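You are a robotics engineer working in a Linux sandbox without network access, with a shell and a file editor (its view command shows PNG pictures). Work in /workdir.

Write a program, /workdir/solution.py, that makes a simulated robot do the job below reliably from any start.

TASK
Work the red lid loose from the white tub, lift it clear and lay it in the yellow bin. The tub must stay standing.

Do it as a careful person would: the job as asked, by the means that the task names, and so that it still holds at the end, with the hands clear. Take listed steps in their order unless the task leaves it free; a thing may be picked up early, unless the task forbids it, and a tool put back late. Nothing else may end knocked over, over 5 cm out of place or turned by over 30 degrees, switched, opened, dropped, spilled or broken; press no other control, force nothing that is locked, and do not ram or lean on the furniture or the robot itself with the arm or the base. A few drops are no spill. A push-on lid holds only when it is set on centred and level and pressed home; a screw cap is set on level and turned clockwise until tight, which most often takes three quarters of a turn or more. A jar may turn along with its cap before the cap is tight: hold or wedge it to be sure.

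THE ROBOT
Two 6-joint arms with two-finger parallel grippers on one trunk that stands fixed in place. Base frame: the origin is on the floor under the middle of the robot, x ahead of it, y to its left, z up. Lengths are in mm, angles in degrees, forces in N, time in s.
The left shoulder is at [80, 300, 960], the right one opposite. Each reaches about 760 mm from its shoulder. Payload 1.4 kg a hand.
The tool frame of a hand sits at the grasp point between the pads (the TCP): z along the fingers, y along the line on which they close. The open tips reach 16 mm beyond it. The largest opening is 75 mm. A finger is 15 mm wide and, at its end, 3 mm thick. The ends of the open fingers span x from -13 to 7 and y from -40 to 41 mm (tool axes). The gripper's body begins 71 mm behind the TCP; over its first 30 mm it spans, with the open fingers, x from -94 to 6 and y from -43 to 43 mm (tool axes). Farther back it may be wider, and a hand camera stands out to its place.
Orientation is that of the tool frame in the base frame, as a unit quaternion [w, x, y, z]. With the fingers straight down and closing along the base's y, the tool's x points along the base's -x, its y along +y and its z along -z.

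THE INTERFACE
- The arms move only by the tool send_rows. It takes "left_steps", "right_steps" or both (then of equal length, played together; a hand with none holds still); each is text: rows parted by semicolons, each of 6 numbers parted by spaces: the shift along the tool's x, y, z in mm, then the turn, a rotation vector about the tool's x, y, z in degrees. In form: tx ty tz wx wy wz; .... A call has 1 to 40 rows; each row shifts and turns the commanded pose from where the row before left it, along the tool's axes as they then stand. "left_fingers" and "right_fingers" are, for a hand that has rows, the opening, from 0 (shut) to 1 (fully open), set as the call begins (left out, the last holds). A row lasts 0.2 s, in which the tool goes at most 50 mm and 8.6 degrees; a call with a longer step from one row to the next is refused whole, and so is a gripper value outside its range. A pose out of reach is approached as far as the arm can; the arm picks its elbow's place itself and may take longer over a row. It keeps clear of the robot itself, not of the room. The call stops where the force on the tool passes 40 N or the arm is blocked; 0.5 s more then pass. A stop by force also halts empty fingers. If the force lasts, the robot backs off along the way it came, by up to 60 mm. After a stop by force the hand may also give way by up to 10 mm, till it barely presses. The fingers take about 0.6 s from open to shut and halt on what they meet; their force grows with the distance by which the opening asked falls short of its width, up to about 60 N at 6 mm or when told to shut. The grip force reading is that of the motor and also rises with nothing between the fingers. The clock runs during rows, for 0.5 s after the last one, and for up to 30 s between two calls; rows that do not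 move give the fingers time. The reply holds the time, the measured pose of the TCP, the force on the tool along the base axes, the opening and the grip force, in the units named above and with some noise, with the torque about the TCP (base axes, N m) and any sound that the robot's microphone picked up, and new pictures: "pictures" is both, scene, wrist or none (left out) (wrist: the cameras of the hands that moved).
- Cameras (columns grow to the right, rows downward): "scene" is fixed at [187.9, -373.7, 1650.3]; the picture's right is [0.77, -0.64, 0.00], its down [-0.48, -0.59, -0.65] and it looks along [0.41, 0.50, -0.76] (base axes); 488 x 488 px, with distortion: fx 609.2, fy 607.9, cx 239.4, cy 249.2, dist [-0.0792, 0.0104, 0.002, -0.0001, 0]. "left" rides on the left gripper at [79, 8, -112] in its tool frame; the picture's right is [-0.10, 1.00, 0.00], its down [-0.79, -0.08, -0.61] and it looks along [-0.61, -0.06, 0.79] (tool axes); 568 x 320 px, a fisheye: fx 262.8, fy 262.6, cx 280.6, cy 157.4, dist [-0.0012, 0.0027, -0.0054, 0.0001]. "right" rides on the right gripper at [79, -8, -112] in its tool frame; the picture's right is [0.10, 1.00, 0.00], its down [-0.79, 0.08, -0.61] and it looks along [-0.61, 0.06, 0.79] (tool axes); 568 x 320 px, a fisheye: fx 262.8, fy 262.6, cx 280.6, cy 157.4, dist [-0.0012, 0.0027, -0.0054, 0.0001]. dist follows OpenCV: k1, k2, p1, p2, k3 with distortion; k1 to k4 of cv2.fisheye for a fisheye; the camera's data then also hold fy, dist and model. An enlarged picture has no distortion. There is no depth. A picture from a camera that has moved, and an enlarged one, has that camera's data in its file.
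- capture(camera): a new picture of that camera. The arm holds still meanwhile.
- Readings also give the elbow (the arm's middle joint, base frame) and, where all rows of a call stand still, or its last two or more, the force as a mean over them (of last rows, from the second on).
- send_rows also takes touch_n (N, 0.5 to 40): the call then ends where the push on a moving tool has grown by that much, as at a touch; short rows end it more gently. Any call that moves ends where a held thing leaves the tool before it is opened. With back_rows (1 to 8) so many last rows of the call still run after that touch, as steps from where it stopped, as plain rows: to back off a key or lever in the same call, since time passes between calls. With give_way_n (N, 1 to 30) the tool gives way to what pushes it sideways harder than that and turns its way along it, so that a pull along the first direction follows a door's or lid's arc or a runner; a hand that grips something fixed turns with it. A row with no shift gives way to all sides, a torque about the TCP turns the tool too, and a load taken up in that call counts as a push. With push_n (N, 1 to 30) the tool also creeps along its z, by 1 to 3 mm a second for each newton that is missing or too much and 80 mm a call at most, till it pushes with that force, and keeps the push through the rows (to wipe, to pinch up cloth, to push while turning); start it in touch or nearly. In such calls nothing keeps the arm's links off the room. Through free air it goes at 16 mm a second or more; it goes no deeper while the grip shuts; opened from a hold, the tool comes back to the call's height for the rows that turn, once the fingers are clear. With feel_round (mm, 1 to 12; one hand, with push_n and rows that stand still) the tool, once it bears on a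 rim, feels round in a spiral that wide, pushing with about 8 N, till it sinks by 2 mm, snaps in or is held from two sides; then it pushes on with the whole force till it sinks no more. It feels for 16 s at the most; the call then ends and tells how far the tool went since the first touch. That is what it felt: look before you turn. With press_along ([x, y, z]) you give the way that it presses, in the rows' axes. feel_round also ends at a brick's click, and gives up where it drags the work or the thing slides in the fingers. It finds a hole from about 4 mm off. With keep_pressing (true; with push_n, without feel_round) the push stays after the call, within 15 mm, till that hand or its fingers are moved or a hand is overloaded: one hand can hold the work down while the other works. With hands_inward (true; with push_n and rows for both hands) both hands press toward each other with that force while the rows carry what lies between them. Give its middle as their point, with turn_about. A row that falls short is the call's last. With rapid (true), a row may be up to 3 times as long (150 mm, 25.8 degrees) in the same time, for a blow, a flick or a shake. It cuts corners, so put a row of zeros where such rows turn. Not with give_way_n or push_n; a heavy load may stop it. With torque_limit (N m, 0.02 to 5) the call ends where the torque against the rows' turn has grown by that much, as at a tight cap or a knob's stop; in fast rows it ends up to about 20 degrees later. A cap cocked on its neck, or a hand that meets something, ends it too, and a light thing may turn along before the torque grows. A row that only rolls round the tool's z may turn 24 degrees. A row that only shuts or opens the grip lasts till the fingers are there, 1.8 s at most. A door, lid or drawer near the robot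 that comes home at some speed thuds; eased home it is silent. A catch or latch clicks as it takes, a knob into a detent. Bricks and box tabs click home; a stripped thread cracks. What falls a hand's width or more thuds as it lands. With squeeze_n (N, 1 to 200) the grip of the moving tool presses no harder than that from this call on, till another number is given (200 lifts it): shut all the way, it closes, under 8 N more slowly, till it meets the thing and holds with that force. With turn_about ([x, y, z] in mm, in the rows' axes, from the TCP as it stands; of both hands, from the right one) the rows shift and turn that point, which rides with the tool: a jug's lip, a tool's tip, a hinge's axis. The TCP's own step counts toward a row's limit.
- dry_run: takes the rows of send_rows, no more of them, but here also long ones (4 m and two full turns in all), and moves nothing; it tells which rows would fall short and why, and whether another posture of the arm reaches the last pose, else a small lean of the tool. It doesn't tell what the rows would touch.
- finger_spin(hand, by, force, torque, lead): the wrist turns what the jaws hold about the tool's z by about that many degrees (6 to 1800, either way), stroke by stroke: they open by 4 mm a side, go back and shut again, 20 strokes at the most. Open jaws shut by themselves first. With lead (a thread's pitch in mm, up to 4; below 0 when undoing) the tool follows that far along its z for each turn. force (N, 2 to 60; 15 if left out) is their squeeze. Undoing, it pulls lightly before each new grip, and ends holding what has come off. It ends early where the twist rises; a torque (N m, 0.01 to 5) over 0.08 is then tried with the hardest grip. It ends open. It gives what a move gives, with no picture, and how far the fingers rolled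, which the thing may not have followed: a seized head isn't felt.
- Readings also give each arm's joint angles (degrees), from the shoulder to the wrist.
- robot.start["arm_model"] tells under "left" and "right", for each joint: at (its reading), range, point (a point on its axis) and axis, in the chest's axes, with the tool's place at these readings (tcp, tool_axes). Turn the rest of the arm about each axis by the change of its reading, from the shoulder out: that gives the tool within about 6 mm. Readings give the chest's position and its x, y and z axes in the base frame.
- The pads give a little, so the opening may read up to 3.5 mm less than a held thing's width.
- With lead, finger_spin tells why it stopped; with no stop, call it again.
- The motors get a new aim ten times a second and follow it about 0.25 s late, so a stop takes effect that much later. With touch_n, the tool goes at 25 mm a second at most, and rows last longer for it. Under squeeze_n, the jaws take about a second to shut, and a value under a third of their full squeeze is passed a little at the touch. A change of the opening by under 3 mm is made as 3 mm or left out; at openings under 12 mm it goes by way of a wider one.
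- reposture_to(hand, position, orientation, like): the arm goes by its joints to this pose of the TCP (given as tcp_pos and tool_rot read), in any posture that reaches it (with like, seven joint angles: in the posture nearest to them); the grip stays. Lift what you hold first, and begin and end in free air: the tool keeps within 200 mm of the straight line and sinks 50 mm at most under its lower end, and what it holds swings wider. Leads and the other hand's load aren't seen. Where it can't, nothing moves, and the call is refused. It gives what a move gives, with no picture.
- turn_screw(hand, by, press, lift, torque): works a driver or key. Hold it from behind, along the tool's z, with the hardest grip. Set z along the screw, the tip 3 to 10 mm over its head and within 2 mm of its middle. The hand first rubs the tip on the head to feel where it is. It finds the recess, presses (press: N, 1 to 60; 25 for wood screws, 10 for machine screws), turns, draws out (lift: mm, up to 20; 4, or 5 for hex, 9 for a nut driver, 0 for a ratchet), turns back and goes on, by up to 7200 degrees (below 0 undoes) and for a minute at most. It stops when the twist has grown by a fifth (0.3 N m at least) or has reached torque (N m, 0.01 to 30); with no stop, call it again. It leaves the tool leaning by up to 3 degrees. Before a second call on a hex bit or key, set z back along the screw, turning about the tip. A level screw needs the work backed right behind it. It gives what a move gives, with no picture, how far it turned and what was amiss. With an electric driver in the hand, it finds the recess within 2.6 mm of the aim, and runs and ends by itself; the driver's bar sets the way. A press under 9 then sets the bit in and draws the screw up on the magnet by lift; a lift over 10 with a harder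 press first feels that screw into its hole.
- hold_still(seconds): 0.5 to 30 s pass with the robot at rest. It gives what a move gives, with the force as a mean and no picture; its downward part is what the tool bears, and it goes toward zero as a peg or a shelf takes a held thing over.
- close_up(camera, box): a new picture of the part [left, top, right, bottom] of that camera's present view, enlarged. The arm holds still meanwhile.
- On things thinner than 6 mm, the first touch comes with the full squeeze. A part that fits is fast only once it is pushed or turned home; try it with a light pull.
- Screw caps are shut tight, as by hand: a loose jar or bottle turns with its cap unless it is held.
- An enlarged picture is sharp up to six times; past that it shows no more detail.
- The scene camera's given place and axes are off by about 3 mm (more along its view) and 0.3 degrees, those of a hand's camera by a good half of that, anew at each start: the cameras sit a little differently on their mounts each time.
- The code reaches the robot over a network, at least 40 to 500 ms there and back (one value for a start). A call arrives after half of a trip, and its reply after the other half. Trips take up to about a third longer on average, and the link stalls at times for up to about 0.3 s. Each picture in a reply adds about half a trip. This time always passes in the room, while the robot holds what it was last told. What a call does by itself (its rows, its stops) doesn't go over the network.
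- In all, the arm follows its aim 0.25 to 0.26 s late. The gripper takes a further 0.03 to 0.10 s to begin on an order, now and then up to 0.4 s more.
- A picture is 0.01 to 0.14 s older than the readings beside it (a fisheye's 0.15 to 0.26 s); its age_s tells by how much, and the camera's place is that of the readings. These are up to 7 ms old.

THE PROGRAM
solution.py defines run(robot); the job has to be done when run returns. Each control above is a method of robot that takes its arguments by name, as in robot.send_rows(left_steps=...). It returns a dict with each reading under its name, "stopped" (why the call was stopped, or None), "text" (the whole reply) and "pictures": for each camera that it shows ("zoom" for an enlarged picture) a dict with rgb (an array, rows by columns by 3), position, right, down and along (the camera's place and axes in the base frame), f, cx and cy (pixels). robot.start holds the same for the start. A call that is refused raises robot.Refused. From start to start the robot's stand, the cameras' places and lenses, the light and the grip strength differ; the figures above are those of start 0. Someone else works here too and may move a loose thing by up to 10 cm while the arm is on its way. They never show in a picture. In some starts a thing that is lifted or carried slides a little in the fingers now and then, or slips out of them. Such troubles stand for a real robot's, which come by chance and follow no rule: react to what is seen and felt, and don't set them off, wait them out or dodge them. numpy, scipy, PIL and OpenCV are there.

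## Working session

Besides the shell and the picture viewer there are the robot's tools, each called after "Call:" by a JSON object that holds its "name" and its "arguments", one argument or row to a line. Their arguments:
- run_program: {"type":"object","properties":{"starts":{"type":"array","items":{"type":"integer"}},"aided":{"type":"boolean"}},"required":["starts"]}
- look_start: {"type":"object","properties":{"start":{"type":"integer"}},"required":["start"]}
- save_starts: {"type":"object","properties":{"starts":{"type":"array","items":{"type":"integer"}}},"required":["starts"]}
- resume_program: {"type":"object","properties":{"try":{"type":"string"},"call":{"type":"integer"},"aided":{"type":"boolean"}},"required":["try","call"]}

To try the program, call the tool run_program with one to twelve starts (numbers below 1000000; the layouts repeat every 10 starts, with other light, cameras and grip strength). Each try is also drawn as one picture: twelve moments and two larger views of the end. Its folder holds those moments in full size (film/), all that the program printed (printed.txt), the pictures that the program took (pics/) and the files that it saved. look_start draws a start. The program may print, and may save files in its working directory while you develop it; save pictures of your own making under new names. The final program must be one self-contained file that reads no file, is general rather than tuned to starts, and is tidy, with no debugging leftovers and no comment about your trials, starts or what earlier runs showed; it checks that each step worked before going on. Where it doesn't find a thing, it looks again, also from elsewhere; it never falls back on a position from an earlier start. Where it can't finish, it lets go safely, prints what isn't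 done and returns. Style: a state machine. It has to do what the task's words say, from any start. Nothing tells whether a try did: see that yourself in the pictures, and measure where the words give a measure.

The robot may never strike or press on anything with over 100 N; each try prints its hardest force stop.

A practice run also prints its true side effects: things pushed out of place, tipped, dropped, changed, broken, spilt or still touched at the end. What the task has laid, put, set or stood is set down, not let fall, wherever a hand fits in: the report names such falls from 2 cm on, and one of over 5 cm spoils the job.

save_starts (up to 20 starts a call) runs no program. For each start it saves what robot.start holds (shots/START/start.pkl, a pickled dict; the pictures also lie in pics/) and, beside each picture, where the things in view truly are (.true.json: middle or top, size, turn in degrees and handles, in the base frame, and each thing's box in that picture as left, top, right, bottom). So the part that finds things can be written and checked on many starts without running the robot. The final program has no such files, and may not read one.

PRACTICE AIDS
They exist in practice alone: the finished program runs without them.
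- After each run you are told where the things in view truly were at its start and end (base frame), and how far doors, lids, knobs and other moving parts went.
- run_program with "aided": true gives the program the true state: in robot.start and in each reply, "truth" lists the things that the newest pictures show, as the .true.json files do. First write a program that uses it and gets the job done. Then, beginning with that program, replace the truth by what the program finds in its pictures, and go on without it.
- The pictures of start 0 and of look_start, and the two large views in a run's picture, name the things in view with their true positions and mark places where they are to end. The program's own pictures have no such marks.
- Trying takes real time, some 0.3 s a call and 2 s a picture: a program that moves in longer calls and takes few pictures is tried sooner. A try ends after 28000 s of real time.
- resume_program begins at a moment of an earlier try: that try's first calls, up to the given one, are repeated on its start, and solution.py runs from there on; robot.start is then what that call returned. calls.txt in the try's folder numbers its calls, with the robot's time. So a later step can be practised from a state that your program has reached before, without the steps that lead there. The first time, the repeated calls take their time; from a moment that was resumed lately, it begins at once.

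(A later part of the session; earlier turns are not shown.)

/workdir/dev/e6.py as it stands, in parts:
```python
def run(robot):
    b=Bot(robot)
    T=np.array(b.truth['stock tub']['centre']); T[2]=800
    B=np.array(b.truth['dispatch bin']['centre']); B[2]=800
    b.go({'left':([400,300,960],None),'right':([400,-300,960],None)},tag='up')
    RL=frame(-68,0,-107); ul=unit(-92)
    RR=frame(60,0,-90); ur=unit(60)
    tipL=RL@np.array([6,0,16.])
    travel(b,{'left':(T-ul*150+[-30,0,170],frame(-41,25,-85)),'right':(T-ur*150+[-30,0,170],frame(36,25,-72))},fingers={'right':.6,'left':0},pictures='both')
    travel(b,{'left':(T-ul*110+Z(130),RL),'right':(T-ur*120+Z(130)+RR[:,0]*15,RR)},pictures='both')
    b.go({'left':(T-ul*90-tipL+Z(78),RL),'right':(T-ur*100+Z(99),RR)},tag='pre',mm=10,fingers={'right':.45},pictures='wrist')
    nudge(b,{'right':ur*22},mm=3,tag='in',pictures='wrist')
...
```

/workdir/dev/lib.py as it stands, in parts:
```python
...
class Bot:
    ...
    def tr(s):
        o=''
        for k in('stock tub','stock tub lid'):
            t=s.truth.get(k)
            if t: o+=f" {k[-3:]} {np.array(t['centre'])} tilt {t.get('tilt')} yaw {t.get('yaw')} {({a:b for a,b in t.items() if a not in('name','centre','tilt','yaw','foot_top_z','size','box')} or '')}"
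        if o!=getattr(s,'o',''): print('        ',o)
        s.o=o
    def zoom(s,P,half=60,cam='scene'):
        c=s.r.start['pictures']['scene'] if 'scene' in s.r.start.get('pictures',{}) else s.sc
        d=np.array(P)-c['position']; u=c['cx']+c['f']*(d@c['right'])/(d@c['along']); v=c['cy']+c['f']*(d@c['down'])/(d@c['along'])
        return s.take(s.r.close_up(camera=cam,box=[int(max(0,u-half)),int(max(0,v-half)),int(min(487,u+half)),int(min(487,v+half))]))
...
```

View /workdir/view/v.png

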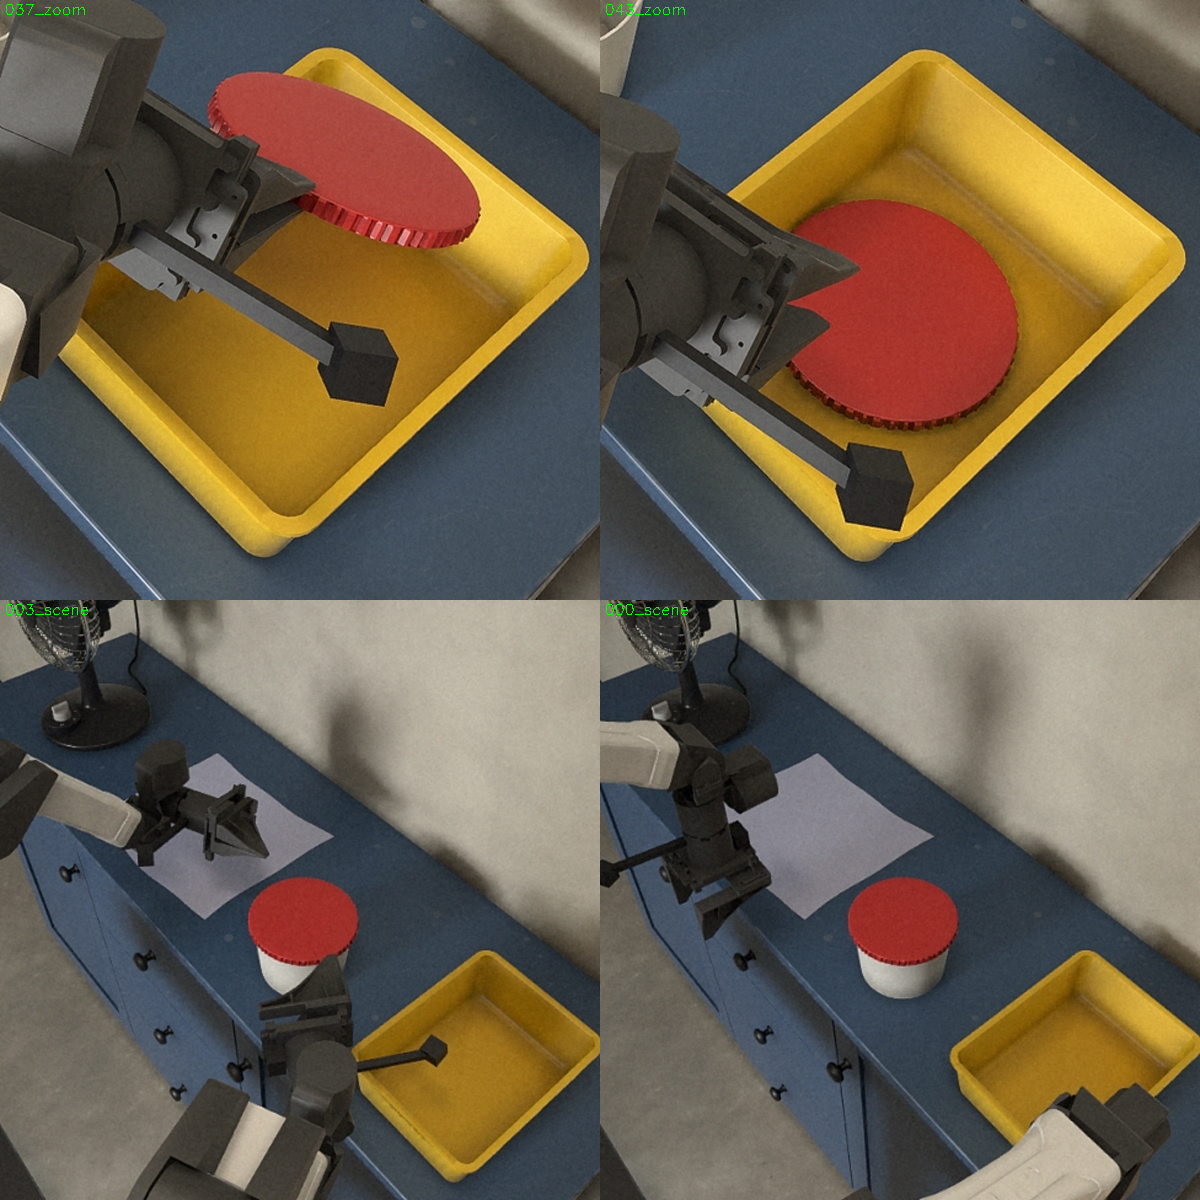

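```bash
mkdir -p /workdir/src; cd /workdir/src; cat > p1_geo.py <<'EOF'
"""Pries the red lid off the white tub and lays it in the yellow bin.

One hand pinches the lid's rim.  The other presses its lower fingertip against
the far side of the tub and opens, so that its upper finger levers the rim up.
Lengths are in mm, angles in degrees, forces in N.
"""
import itertools
from collections import namedtuple

import cv2
import numpy as np
from scipy.optimize import least_squares
from scipy.spatial.transform import Rotation

LID_RADIUS, LID_THICKNESS = 71.0, 11.0
TUB_TOP_RADIUS, TUB_FOOT_RADIUS, TUB_HEIGHT = 64.5, 57.0, 100.0
LID_HEIGHT = 97.5                    # of the seated lid's middle above the table
BIN_LENGTH, BIN_WIDTH, BIN_HEIGHT, BIN_FLOOR = 240.0, 180.0, 80.0, 3.5
FULL_OPENING = 75.0
UP = np.array([0.0, 0.0, 1.0])


# ---------------------------------------------------------------- geometry

Pose = namedtuple("Pose", "p R")


def norm(v):
    return float(np.linalg.norm(v))


def unit(v):
    return v / np.linalg.norm(v, axis=-1, keepdims=True)


def bearing(angle):
    """The level unit vector at this angle from the base's x axis."""
    return np.array([np.cos(np.radians(angle)), np.sin(np.radians(angle)), 0.0])


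def turn(vector):
    """The rotation matrix of a rotation vector in degrees."""
    return Rotation.from_rotvec(vector, degrees=True).as_matrix()


def turn_vector(matrix):
    return Rotation.from_matrix(matrix).as_rotvec(degrees=True)


def lean(tilt):
    """The rotation about a level axis with these x and y parts."""
    return turn([tilt[0], tilt[1], 0.0])


def hand_axes(heading, pitch, roll):
    """Tool axes for fingers that point along a heading, pitched downward."""
    z = bearing(heading) * np.cos(np.radians(pitch)) - UP * np.sin(np.radians(pitch))
    y = bearing(heading + 90)
    return np.column_stack([np.cross(y, z), y, z]) @ turn([0, 0, roll])


def hand_angles(axes):
    """Heading, pitch and roll of these tool axes."""
    z = axes[:, 2]
    pitch = np.degrees(np.arcsin(np.clip(-z[2], -1, 1)))
    heading = np.degrees(np.arctan2(z[1], z[0])) if pitch < 85 else 0.0
    rest = hand_axes(heading, pitch, 0).T @ axes
    return np.array([heading, pitch, np.degrees(np.arctan2(rest[1, 0], rest[0, 0]))])


def ring(radius, height, count=72):
    angles = np.linspace(0, 2 * np.pi, count, endpoint=False)
    return np.column_stack([radius * np.cos(angles), radius * np.sin(angles), np.full(count, height)])


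def rounded_ring(length, width, radius, height):
    points = ring(radius, height, 32) @ turn([0, 0, 5.625]).T
    points[:, :2] += np.sign(points[:, :2]) * (np.array([length, width]) / 2 - radius)
    return points

EOF
cat > p2_see.py <<'EOF'

# ------------------------------------------------------------------ vision

LID_SHAPE = np.vstack([ring(LID_RADIUS, -LID_THICKNESS / 2), ring(LID_RADIUS, LID_THICKNESS / 2)])
BIN_SHAPE = np.vstack([rounded_ring(BIN_LENGTH, BIN_WIDTH, 20, BIN_HEIGHT),
                       rounded_ring(BIN_LENGTH, BIN_WIDTH, 20, BIN_HEIGHT - 4),
                       rounded_ring(210, 150, 15, 2)])

Fit = namedtuple("Fit", "p R misfit cover")


class View:
    """A picture with its camera model and its red and yellow areas."""

    def __init__(self, picture):
        self.position = np.array(picture["position"], float)
        axes = np.array([picture["right"], picture["down"], picture["along"]], float)
        self.axes = Rotation.from_matrix(axes).as_matrix()
        self.f = float(picture["f"])
        self.matrix = np.array([[self.f, 0, picture["cx"]],
                                [0, picture.get("fy", self.f), picture["cy"]], [0, 0, 1]])
        self.fisheye = picture.get("model") == "fisheye"
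        self.dist = np.array(picture.get("dist", np.zeros(5)), float)
        self.rgb = cv2.GaussianBlur(np.asarray(picture["rgb"], np.float32), (0, 0), 0.7)
        self.height, self.width = self.rgb.shape[:2]
        r, g, b = np.moveaxis(self.rgb, 2, 0)
        low = np.minimum(r, g)
        self.red = (r - np.maximum(g, b) > 0.33 * r + 4) & (g - b < 0.25 * (r - b)) & (r > 28)
        self.yellow = (low - b > 0.5 * low + 4) & (g - b > 0.45 * (r - b)) & (r > 0.95 * g) & (r > 35)

    def rays(self, pixels):
        pixels = np.asarray(pixels, float).reshape(-1, 1, 2)
        flat = (cv2.fisheye if self.fisheye else cv2).undistortPoints(pixels, self.matrix, self.dist)
        return unit(np.column_stack([flat.reshape(-1, 2), np.ones(len(pixels))])) @ self.axes

    def pixels(self, points):
        local = (np.reshape(points, (-1, 3)) - self.position) @ self.axes.T
        local[:, 2] = np.maximum(local[:, 2], 1e-3)
        project = (cv2.fisheye if self.fisheye else cv2).projectPoints
        return project(local[None], np.zeros(3), np.zeros(3), self.matrix, self.dist)[0].reshape(-1, 2)

    def shows(self, pixels, margin=3):
        inside = np.all((pixels >= margin) & (pixels < [self.width - margin, self.height - margin]), axis=1)
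        if self.fisheye:
            inside &= np.linalg.norm(pixels - self.matrix[:2, 2], axis=1) < self.width / 2 - 12
        return inside

    def area_of(self, points):
        """The mask of the picture that the hull of these points takes up."""
        mask = np.zeros((self.height, self.width), np.uint8)
        corners = np.clip(self.pixels(points), -1e4, 1e4).round().astype(np.int32)
        cv2.fillConvexPoly(mask, cv2.convexHull(corners), 1)
        return mask > 0


def patches(mask, least=60):
    """The separate things in a colour mask, largest first; close pieces count as one."""
    clean = cv2.morphologyEx(mask.astype(np.uint8), cv2.MORPH_OPEN, np.ones((3, 3), np.uint8))
    count, labels, stats, _ = cv2.connectedComponentsWithStats(clean)
    areas = np.r_[0, stats[1:, cv2.CC_STAT_AREA]]
    clean = ((areas >= max(least, 0.03 * areas.max()))[labels]).astype(np.uint8)
    reach = 2 * int(0.15 * np.sqrt(areas.max())) + 1
    count, labels = cv2.connectedComponents(cv2.dilate(clean, np.ones((reach, reach), np.uint8)))
    found = [(labels == k) & (clean > 0) for k in range(1, count)]
    return sorted(found, key=np.count_nonzero, reverse=True)[:3]


def hull_distances(points, corners):
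    """How far the points lie outside the convex hull of the corners (below 0: inside)."""
    hull = corners[cv2.convexHull(corners.astype(np.float32), returnPoints=False)[:, 0]]
    sides = np.roll(hull, -1, axis=0) - hull
    normals = unit(np.column_stack([sides[:, 1], -sides[:, 0]]))
    return np.max(points @ normals.T - np.sum(hull * normals, axis=1), axis=1)


class Outline:
    """The outer edge of a patch, in a plane that faces the camera."""

    def __init__(self, view, patch):
        self.view, self.patch = view, patch
        contours, _ = cv2.findContours(patch.astype(np.uint8), cv2.RETR_EXTERNAL, cv2.CHAIN_APPROX_NONE)
        pixels = np.vstack(contours).reshape(-1, 2)
        rays = view.rays(pixels)
        self.middle = unit(rays.mean(axis=0))
        across = unit(np.cross(view.axes[1], self.middle))
        self.basis = np.array([across, np.cross(self.middle, across), self.middle])
        edge = self.flatten(rays)
        self.span = float(np.max(np.linalg.norm(edge - edge.mean(axis=0), axis=1))) / view.f
        edge = edge[(hull_distances(edge, edge) > -2.5) & view.shows(pixels)]
        self.edge = edge[::max(1, len(edge) // 200)]

    def flatten(self, directions):
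        local = directions @ self.basis.T
        return self.view.f * local[:, :2] / np.maximum(local[:, 2:], 1e-3)

    def errors(self, points):
        return hull_distances(self.edge, self.flatten(points - self.view.position)) + 0.5

    def fit(self, shape, guess, shift_spread, turn_spread):
        """The pose near the guess in which the shape has this outline.

        Parts of the outline may belong to something in front, so edge points
        inside the shape count for less than those outside it.
        """
        spread = np.r_[shift_spread, turn_spread].astype(float)

        def placed(x):
            return Pose(guess.p + x[:3] * spread[:3], turn(x[3:] * spread[3:]) @ guess.R)

        def residuals(x, scale):
            p, R = placed(x)
            e = self.errors(p + shape @ R.T) / scale
            cost = np.where(e < 0, np.log1p(e ** 2), 2 * (np.sqrt(1 + e ** 2) - 1))
            return np.r_[0.5 * np.sign(e) * np.sqrt(cost), x]

        x = np.zeros(6)
        for scale in (4.0, 1.0):
            x = least_squares(residuals, x, args=(scale,), diff_step=1e-4, xtol=1e-4, ftol=1e-4, max_nfev=40).x
        p, R = placed(x)
        errors = np.abs(self.errors(p + shape @ R.T))
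        cover = np.count_nonzero(self.patch) / max(1, np.count_nonzero(self.view.area_of(p + shape @ R.T)))
        return Fit(p, R, float(np.median(errors)), cover)

EOF
cat > /workdir/dev/tv.py <<'EOF'
import sys,json,pickle,glob,time
exec(open('/workdir/src/p1_geo.py').read()+open('/workdir/src/p2_see.py').read())
np.set_printoptions(precision=1,suppress=True,linewidth=200)
def load(f):
    d=json.load(open(f[:-4]+'.json')); d['rgb']=cv2.imread(f)[...,::-1].copy(); return d
def shot(s,cam='scene'):
    p=pickle.load(open(f'/workdir/shots/{s}/start.pkl','rb'))['pictures'][cam]
    t={x['name']:x for x in json.load(open(f'/workdir/shots/{s}/pics/000_{cam}.true.json'))['things']}
    return p,t
def draw(v,pts,im=None,col=(0,255,0)):
    if im is None: im=np.ascontiguousarray(v.rgb[...,::-1].clip(0,255).astype(np.uint8))
    for u in v.pixels(pts):
        if abs(u).max()<5000: cv2.circle(im,(int(round(u[0])),int(round(u[1]))),0,col,1)
    return im
EOF
cat > /workdir/dev/t2.py <<'EOF'
exec(open('/workdir/dev/tv.py').read())
for s in range(40):
    p,t=shot(s); v=View(p); t0=time.time()
    P=patches(v.red); o=Outline(v,P[0])
    g=Pose(v.position+o.middle*LID_RADIUS/o.span,np.eye(3))
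    f=o.fit(LID_SHAPE,g,[100]*3,[.5,.5,0])
    T=np.array(t['stock tub lid']['centre'])-[0,0,.5]
    e=f.p-T; al=e@o.middle
    line=f"{s} n{len(P)} lid {e} along {al:.1f} mis {f.misfit:.2f} cov {f.cover:.2f}"
    P=patches(v.yellow); o=Outline(v,P[0])
    g=Pose(v.position+o.middle*(v.position[2]-850)/-o.middle[2]-UP*50,np.eye(3))
    f=o.fit(BIN_SHAPE,g,[100,100,3],[0,0,30])
    B=np.array(t['dispatch bin']['centre'])-[0,0,40]
    print(line,f"| n{len(P)} bin {f.p-B} yaw {turn_vector(f.R)[2]:.1f} mis {f.misfit:.2f} cov {f.cover:.2f} {time.time()-t0:.2f}s")
EOF
python3 /workdir/dev/t2.py
```

```text
0 n1 lid [-9.2 -1.5  4.8] along -8.2 mis 0.30 cov 0.97 | n1 bin [-21.   -5.2  26.7] yaw -0.3 mis 0.50 cov 0.81 0.03s
1 n1 lid [1.9 2.4 0.9] along 2.0 mis 0.26 cov 0.95 | n1 bin [6.3 4.7 1.5] yaw -0.4 mis 0.58 cov 0.60 0.03s
2 n1 lid [-5.6  7.   5.7] along -2.7 mis 0.25 cov 0.96 | n1 bin [-9.6  2.3 16.7] yaw -0.7 mis 1.07 cov 0.67 0.02s
3 n1 lid [-0.7 -1.  -5.8] along 2.1 mis 0.21 cov 0.96 | n1 bin [ -8.9 -19.3  10.2] yaw -0.2 mis 0.36 cov 0.98 0.02s
4 n1 lid [ 3.8 -3.8  3.8] along 0.1 mis 0.27 cov 0.97 | n1 bin [ 10.3 -10.6   1.1] yaw 0.1 mis 1.74 cov 0.95 0.02s
5 n1 lid [  2.8   8.6 -12.2] along 14.6 mis 0.23 cov 0.95 | n1 bin [-4.9 -6.6  5.9] yaw -0.1 mis 0.51 cov 0.74 0.02s
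6 n1 lid [0.9 5.9 4.8] along -5.4 mis 0.25 cov 0.96 | n1 bin [1.9 3.3 8. ] yaw -0.9 mis 0.49 cov 0.99 0.02s
7 n1 lid [ 5.5  1.2 -1. ] along 3.6 mis 0.26 cov 0.95 | n1 bin [ 8.9  4.6 -1.9] yaw -0.8 mis 0.65 cov 0.76 0.02s
8 n1 lid [-7.5  1.3  7. ] along -5.6 mis 0.28 cov 0.97 | n1 bin [-7.6  0.2 15.7] yaw -0.4 mis 0.34 cov 0.81 0.02s
9 n1 lid [-4.3  1.9  1. ] along -3.3 mis 0.28 cov 0.97 | n1 bin [-0.1 -3.9  1.4] yaw 0.3 mis 0.81 cov 0.97 0.02s
10 n1 lid [5.7 4.4 2.6] along 3.0 mis 0.23 cov 0.97 | n1 bin [ -1.1 -15.6  22.5] yaw -0.4 mis 0.43 cov 0.89 0.02s
11 n1 lid [ 2.6 -2.5  2.8] along -2.6 mis 0.25 cov 0.95 | n1 bin [ 0.9 -3.3 10.9] yaw -0.6 mis 0.45 cov 0.97 0.02s
12 n1 lid [ 6.7 -3.  -5. ] along 8.6 mis 0.19 cov 0.96 | n1 bin [ 5.  -4.1  2.4] yaw -1.6 mis 0.79 cov 0.97 0.02s
13 n1 lid [ 2.8 -1.7  2.1] along -0.9 mis 0.20 cov 0.95 | n1 bin [-3.3 -3.9 11.7] yaw -1.3 mis 0.60 cov 0.56 0.02s
14 n1 lid [ 5.   3.  -2.1] along 5.3 mis 0.23 cov 0.96 | n1 bin [-0.5 -1.5 12.2] yaw -0.8 mis 0.56 cov 0.65 0.02s
15 n1 lid [-8.6  7.8 -2.8] along 7.1 mis 0.22 cov 0.96 | n1 bin [-11.9 -15.8  20.2] yaw 0.7 mis 0.28 cov 0.99 0.02s
16 n1 lid [-6.3  0.8  0.4] along -2.1 mis 0.24 cov 0.96 | n1 bin [ 7.6 12.9 -6.6] yaw -2.9 mis 1.33 cov 0.75 0.02s
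17 n1 lid [ -3.8   9.1 -12.3] along 13.6 mis 0.25 cov 0.95 | n1 bin [-7.8 -2.3  6.3] yaw 0.3 mis 0.64 cov 0.88 0.02s
18 n1 lid [ 8.6  4.1 -3.5] along 8.1 mis 0.21 cov 0.96 | n1 bin [-1.  -2.3 17.3] yaw -0.8 mis 0.64 cov 0.79 0.02s
19 n1 lid [-2.7 -4.6  6.2] along -8.2 mis 0.24 cov 0.95 | n1 bin [-1.5 -1.7  9.9] yaw -0.2 mis 0.46 cov 0.99 0.02s
20 n1 lid [  0.1   7.7 -12.1] along 13.4 mis 0.29 cov 0.95 | n1 bin [ 3.3  5.1 -5.9] yaw -0.8 mis 0.64 cov 0.61 0.02s
21 n1 lid [0.5 3.5 3.6] along 0.2 mis 0.25 cov 0.95 | n1 bin [5.8 6.6 3.3] yaw 0.1 mis 0.46 cov 0.76 0.02s
22 n1 lid [ 2.4 -4.4 -9.5] along 10.4 mis 0.25 cov 0.97 | n1 bin [ 3.4 -7.5 -1.3] yaw -2.0 mis 1.11 cov 0.95 0.02s
23 n1 lid [ 1.6  0.9 -7.8] along 6.9 mis 0.25 cov 0.95 | n1 bin [-14.3  -9.   16.4] yaw -1.5 mis 0.68 cov 0.85 0.02s
24 n1 lid [-2.1 -5.8 -5.7] along 7.5 mis 0.31 cov 0.71 | n1 bin [-10.6  25.4  18.9] yaw -0.1 mis 0.74 cov 1.00 0.02s
25 n1 lid [ 3.5  1.6 -3.4] along 4.4 mis 0.24 cov 0.95 | n1 bin [5.5 1.3 1.3] yaw -0.3 mis 0.48 cov 0.69 0.02s
26 n1 lid [-3.4 -1.3  6.3] along -6.4 mis 0.27 cov 0.97 | n1 bin [-5.9 -4.9 25. ] yaw 0.8 mis 0.83 cov 1.01 0.02s
27 n1 lid [ 4.1 10.3 -1.5] along 9.0 mis 0.24 cov 0.95 | n1 bin [11.  14.5 -2.7] yaw -0.5 mis 0.92 cov 0.67 0.03s
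28 n1 lid [-1.9  0.4  5.3] along -4.4 mis 0.26 cov 0.97 | n1 bin [-3.8  2.5  9.9] yaw -0.3 mis 0.34 cov 0.48 0.02s
29 n1 lid [-3.4 -0.6  1.6] along -2.8 mis 0.27 cov 0.93 | n1 bin [ 3.  -8.7 -1.5] yaw 0.6 mis 1.04 cov 0.96 0.02s
30 n1 lid [ 4.3  0.3 -8.3] along 5.7 mis 0.28 cov 0.97 | n1 bin [  6.8 -18.   21.7] yaw -0.0 mis 0.35 cov 0.96 0.02s
31 n1 lid [-1.6  0.7 -1.9] along 1.9 mis 0.27 cov 0.96 | n1 bin [  6.1 -23.5  24.5] yaw 0.6 mis 0.40 cov 0.97 0.02s
32 n1 lid [ 2.2 -2.3  5.7] along -2.3 mis 0.20 cov 0.96 | n1 bin [ 13.6 -15.1  -2. ] yaw 0.0 mis 1.00 cov 0.94 0.02s
33 n1 lid [ 1.1 10.  -7.2] along 11.6 mis 0.27 cov 0.95 | n1 bin [-0.3  6.7  3.4] yaw -0.0 mis 0.41 cov 0.75 0.02s
34 n1 lid [3.8 8.1 0.6] along -1.7 mis 0.28 cov 0.97 | n1 bin [5.8 7.1 1.8] yaw -0.4 mis 0.65 cov 0.95 0.02s
35 n1 lid [-3.9  6.7 -6.2] along 7.7 mis 0.29 cov 0.94 | n1 bin [-9.5 -9.1 10. ] yaw -0.2 mis 0.52 cov 0.82 0.02s
36 n1 lid [-3.2  0.6 -5.7] along 3.4 mis 0.25 cov 0.96 | n1 bin [-10.5 -22.7  20.5] yaw 0.0 mis 0.31 cov 0.99 0.02s
37 n1 lid [ 6.5 -4.  -3.4] along 2.9 mis 0.28 cov 0.94 | n1 bin [ 9.7 -2.2 -1.4] yaw -0.4 mis 0.70 cov 0.69 0.02s
38 n1 lid [ 4.5 -1.   2.4] along -1.0 mis 0.23 cov 0.95 | n1 bin [ 4.1 -1.1  8.5] yaw -0.4 mis 0.34 cov 0.75 0.02s
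39 n1 lid [4.4 4.9 1.6] along 4.4 mis 0.21 cov 0.95 | n1 bin [9.3 5.5 2.2] yaw -0.2 mis 0.59 cov 0.50 0.02s
```

```bash
cat > /workdir/dev/t3.py <<'EOF'
exec(open('/workdir/dev/tv.py').read())
D=[]
for s in range(40):
    p,t=shot(s); v=View(p)
    D.append((Outline(v,patches(v.yellow)[0]),np.array(t['dispatch bin']['centre'])-[0,0,40],t['dispatch bin']['yaw']))
print(set(d[2] for d in D))
def shape(a):
    return np.vstack([rounded_ring(a[0],a[1],a[2],80),rounded_ring(a[0],a[1],a[2],80-a[3]),rounded_ring(a[4],a[5],a[6],a[7]),rounded_ring(a[4]-2*a[7],a[5]-2*a[7],a[6],0)])
def res(x):
    S=shape(x[:8]); out=[]
    for k,(o,B,_) in enumerate(D):
        d=x[8+3*k:11+3*k]; e=o.errors(S+B+d)
        cost=np.where(e<0,np.log1p(e**2),2*(np.sqrt(1+e**2)-1)); out+= [0.5*np.sign(e)*np.sqrt(cost),d/4]
    return np.concatenate(out)
r=least_squares(res,np.r_[240,180,20,4,210,150,15,4,np.zeros(120)+.1],max_nfev=40,diff_step=1e-3)
print(r.x[:8],r.cost, r.x[8:].reshape(-1,3).mean(0), r.x[8:].reshape(-1,3).std(0))
S=shape(r.x[:8]); ims=[]
for k in (0,3,4,15,16,24,30,31):
    o,B,_=D[k]; im=draw(o.view,S+B+r.x[8+3*k:11+3*k]); u=o.view.pixels(B+UP*40)[0].astype(int)
    im=np.pad(im,((130,130),(130,130),(0,0)))[u[1]:u[1]+260,u[0]:u[0]+260]; ims.append(cv2.resize(im,(400,400)))
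cv2.imwrite('/workdir/view/v.png',np.vstack([np.hstack(ims[:4]),np.hstack(ims[4:])]))
EOF
python3 /workdir/dev/t3.py
```

```text
{90.0}
[250.5 190.8  21.5   3.2  73.4  -7.2  -0.  -65.2] 843.9172096805394 [ 0.   0.2 -0.3] [4.8 4.1 4.1]
```

View /workdir/view/v.png

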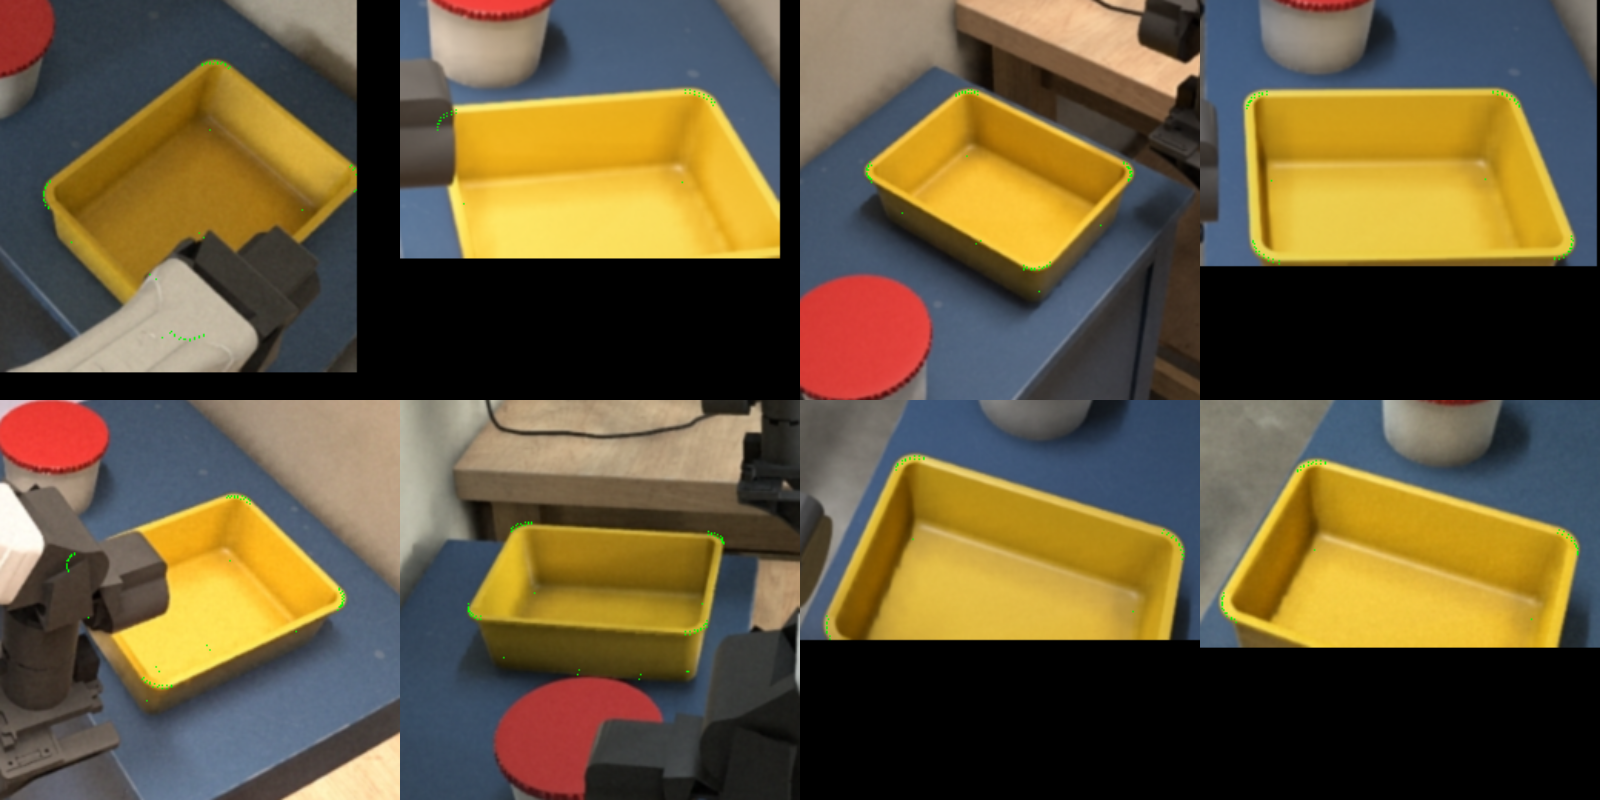

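```bash
cd /workdir/dev; sed -i 's/^    return np.vstack(\[rounded_ring(a\[0\].*/    return np.vstack([rounded_ring(a[0],a[1],a[2],80),rounded_ring(a[0],a[1],a[2],77),rounded_ring(a[4],a[5],14,2)])/' t3.py; python3 t3.py
cat > t4.py <<'EOF'
exec(open('/workdir/dev/tv.py').read())
ims=[]
for f,T in [('002_right',[600,100,897.5]),('003_right',[600,100,897.5]),('004_right',[600,100,897.5]),('005_right',[602,103,897.5]),('007_right',[602,105,899.5]),('002_left',[600,100,897.5]),('003_left',[600,100,897.5]),('004_left',[600,100,897.5]),('008_left',[602,105,899.5]),('034_right',[600,108,942.5]),('037_zoom',[657,-157,953.5]),('043_zoom',[649,-163,808.5])]:
    v=View(load(f'/workdir/runs/008_start0/pics/{f}.png')); o=Outline(v,patches(v.red)[0])
    g=Pose(np.array(T)+[5,-5,5.],np.eye(3) if '037' not in f else turn([0,30,0]))
    F=o.fit(LID_SHAPE,g,[20]*3,[5,5,0])
    print(f,F.p-T,'along %.1f'%((F.p-T)@o.middle),turn_vector(F.R),'%.2f %.2f'%(F.misfit,F.cover),len(o.edge))
    im=draw(v,F.p+LID_SHAPE@F.R.T); u=v.pixels(F.p)[0].astype(int); ims.append(cv2.resize(np.pad(im,((150,150),(150,150),(0,0)))[max(u[1],0)+20:max(u[1],0)+280,u[0]+20:u[0]+280],(400,400)))
cv2.imwrite('/workdir/view/w.png',np.vstack([np.hstack(ims[i:i+4]) for i in(0,4,8)]))
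EOF
python3 t4.py
```

```text
{90.0}
[    250.6     191.       21.4  723835.1     206.7     126.6 -664744.3   87990.4] 898.9089884430839 [ 0.1  0.6 -0.5] [4.8 4.9 4.2]
002_right [ 0.2  3.9 11.8] along -0.5 [3.1 0.6 0. ] 0.33 0.96 257
003_right [-3.8 -2.8 11.9] along -4.9 [3.2 1.6 0. ] 0.62 0.94 320
004_right [-6.7  3.9 10. ] along 2.9 [3.3 2.4 0. ] 0.43 0.93 337
005_right [-6.4  1.7 10.3] along 0.6 [3.2 2.5 0. ] 0.46 0.95 367
007_right [-5.8  1.4 10.2] along 0.6 [ 2.4 -0.1  0. ] 0.49 0.82 304
002_left [ 5.  -2.6 10. ] along 1.0 [-2.8  0.9  0. ] 0.28 0.96 102
003_left [-3.1 -7.5  3. ] along 3.7 [-1.   0.8  0. ] 0.28 0.97 228
004_left [ 12.7 -20.4   4.1] along 24.0 [0.2 1.9 0. ] 0.33 0.88 206
008_left [ 15.2 -15.6   4.6] along 21.9 [0.4 0.3 0. ] 0.37 0.92 268
034_right [-4.5  1.1 12.1] along 0.3 [ 3.8 -1.8  0. ] 0.60 0.82 283
037_zoom [-4.9  1.  -1.9] along -0.8 [-8.4 31.2 -2.2] 0.31 0.90 221
043_zoom [-1.   2.6 -8. ] along 7.0 [-1.2  2.1  0. ] 0.36 0.86 228
```

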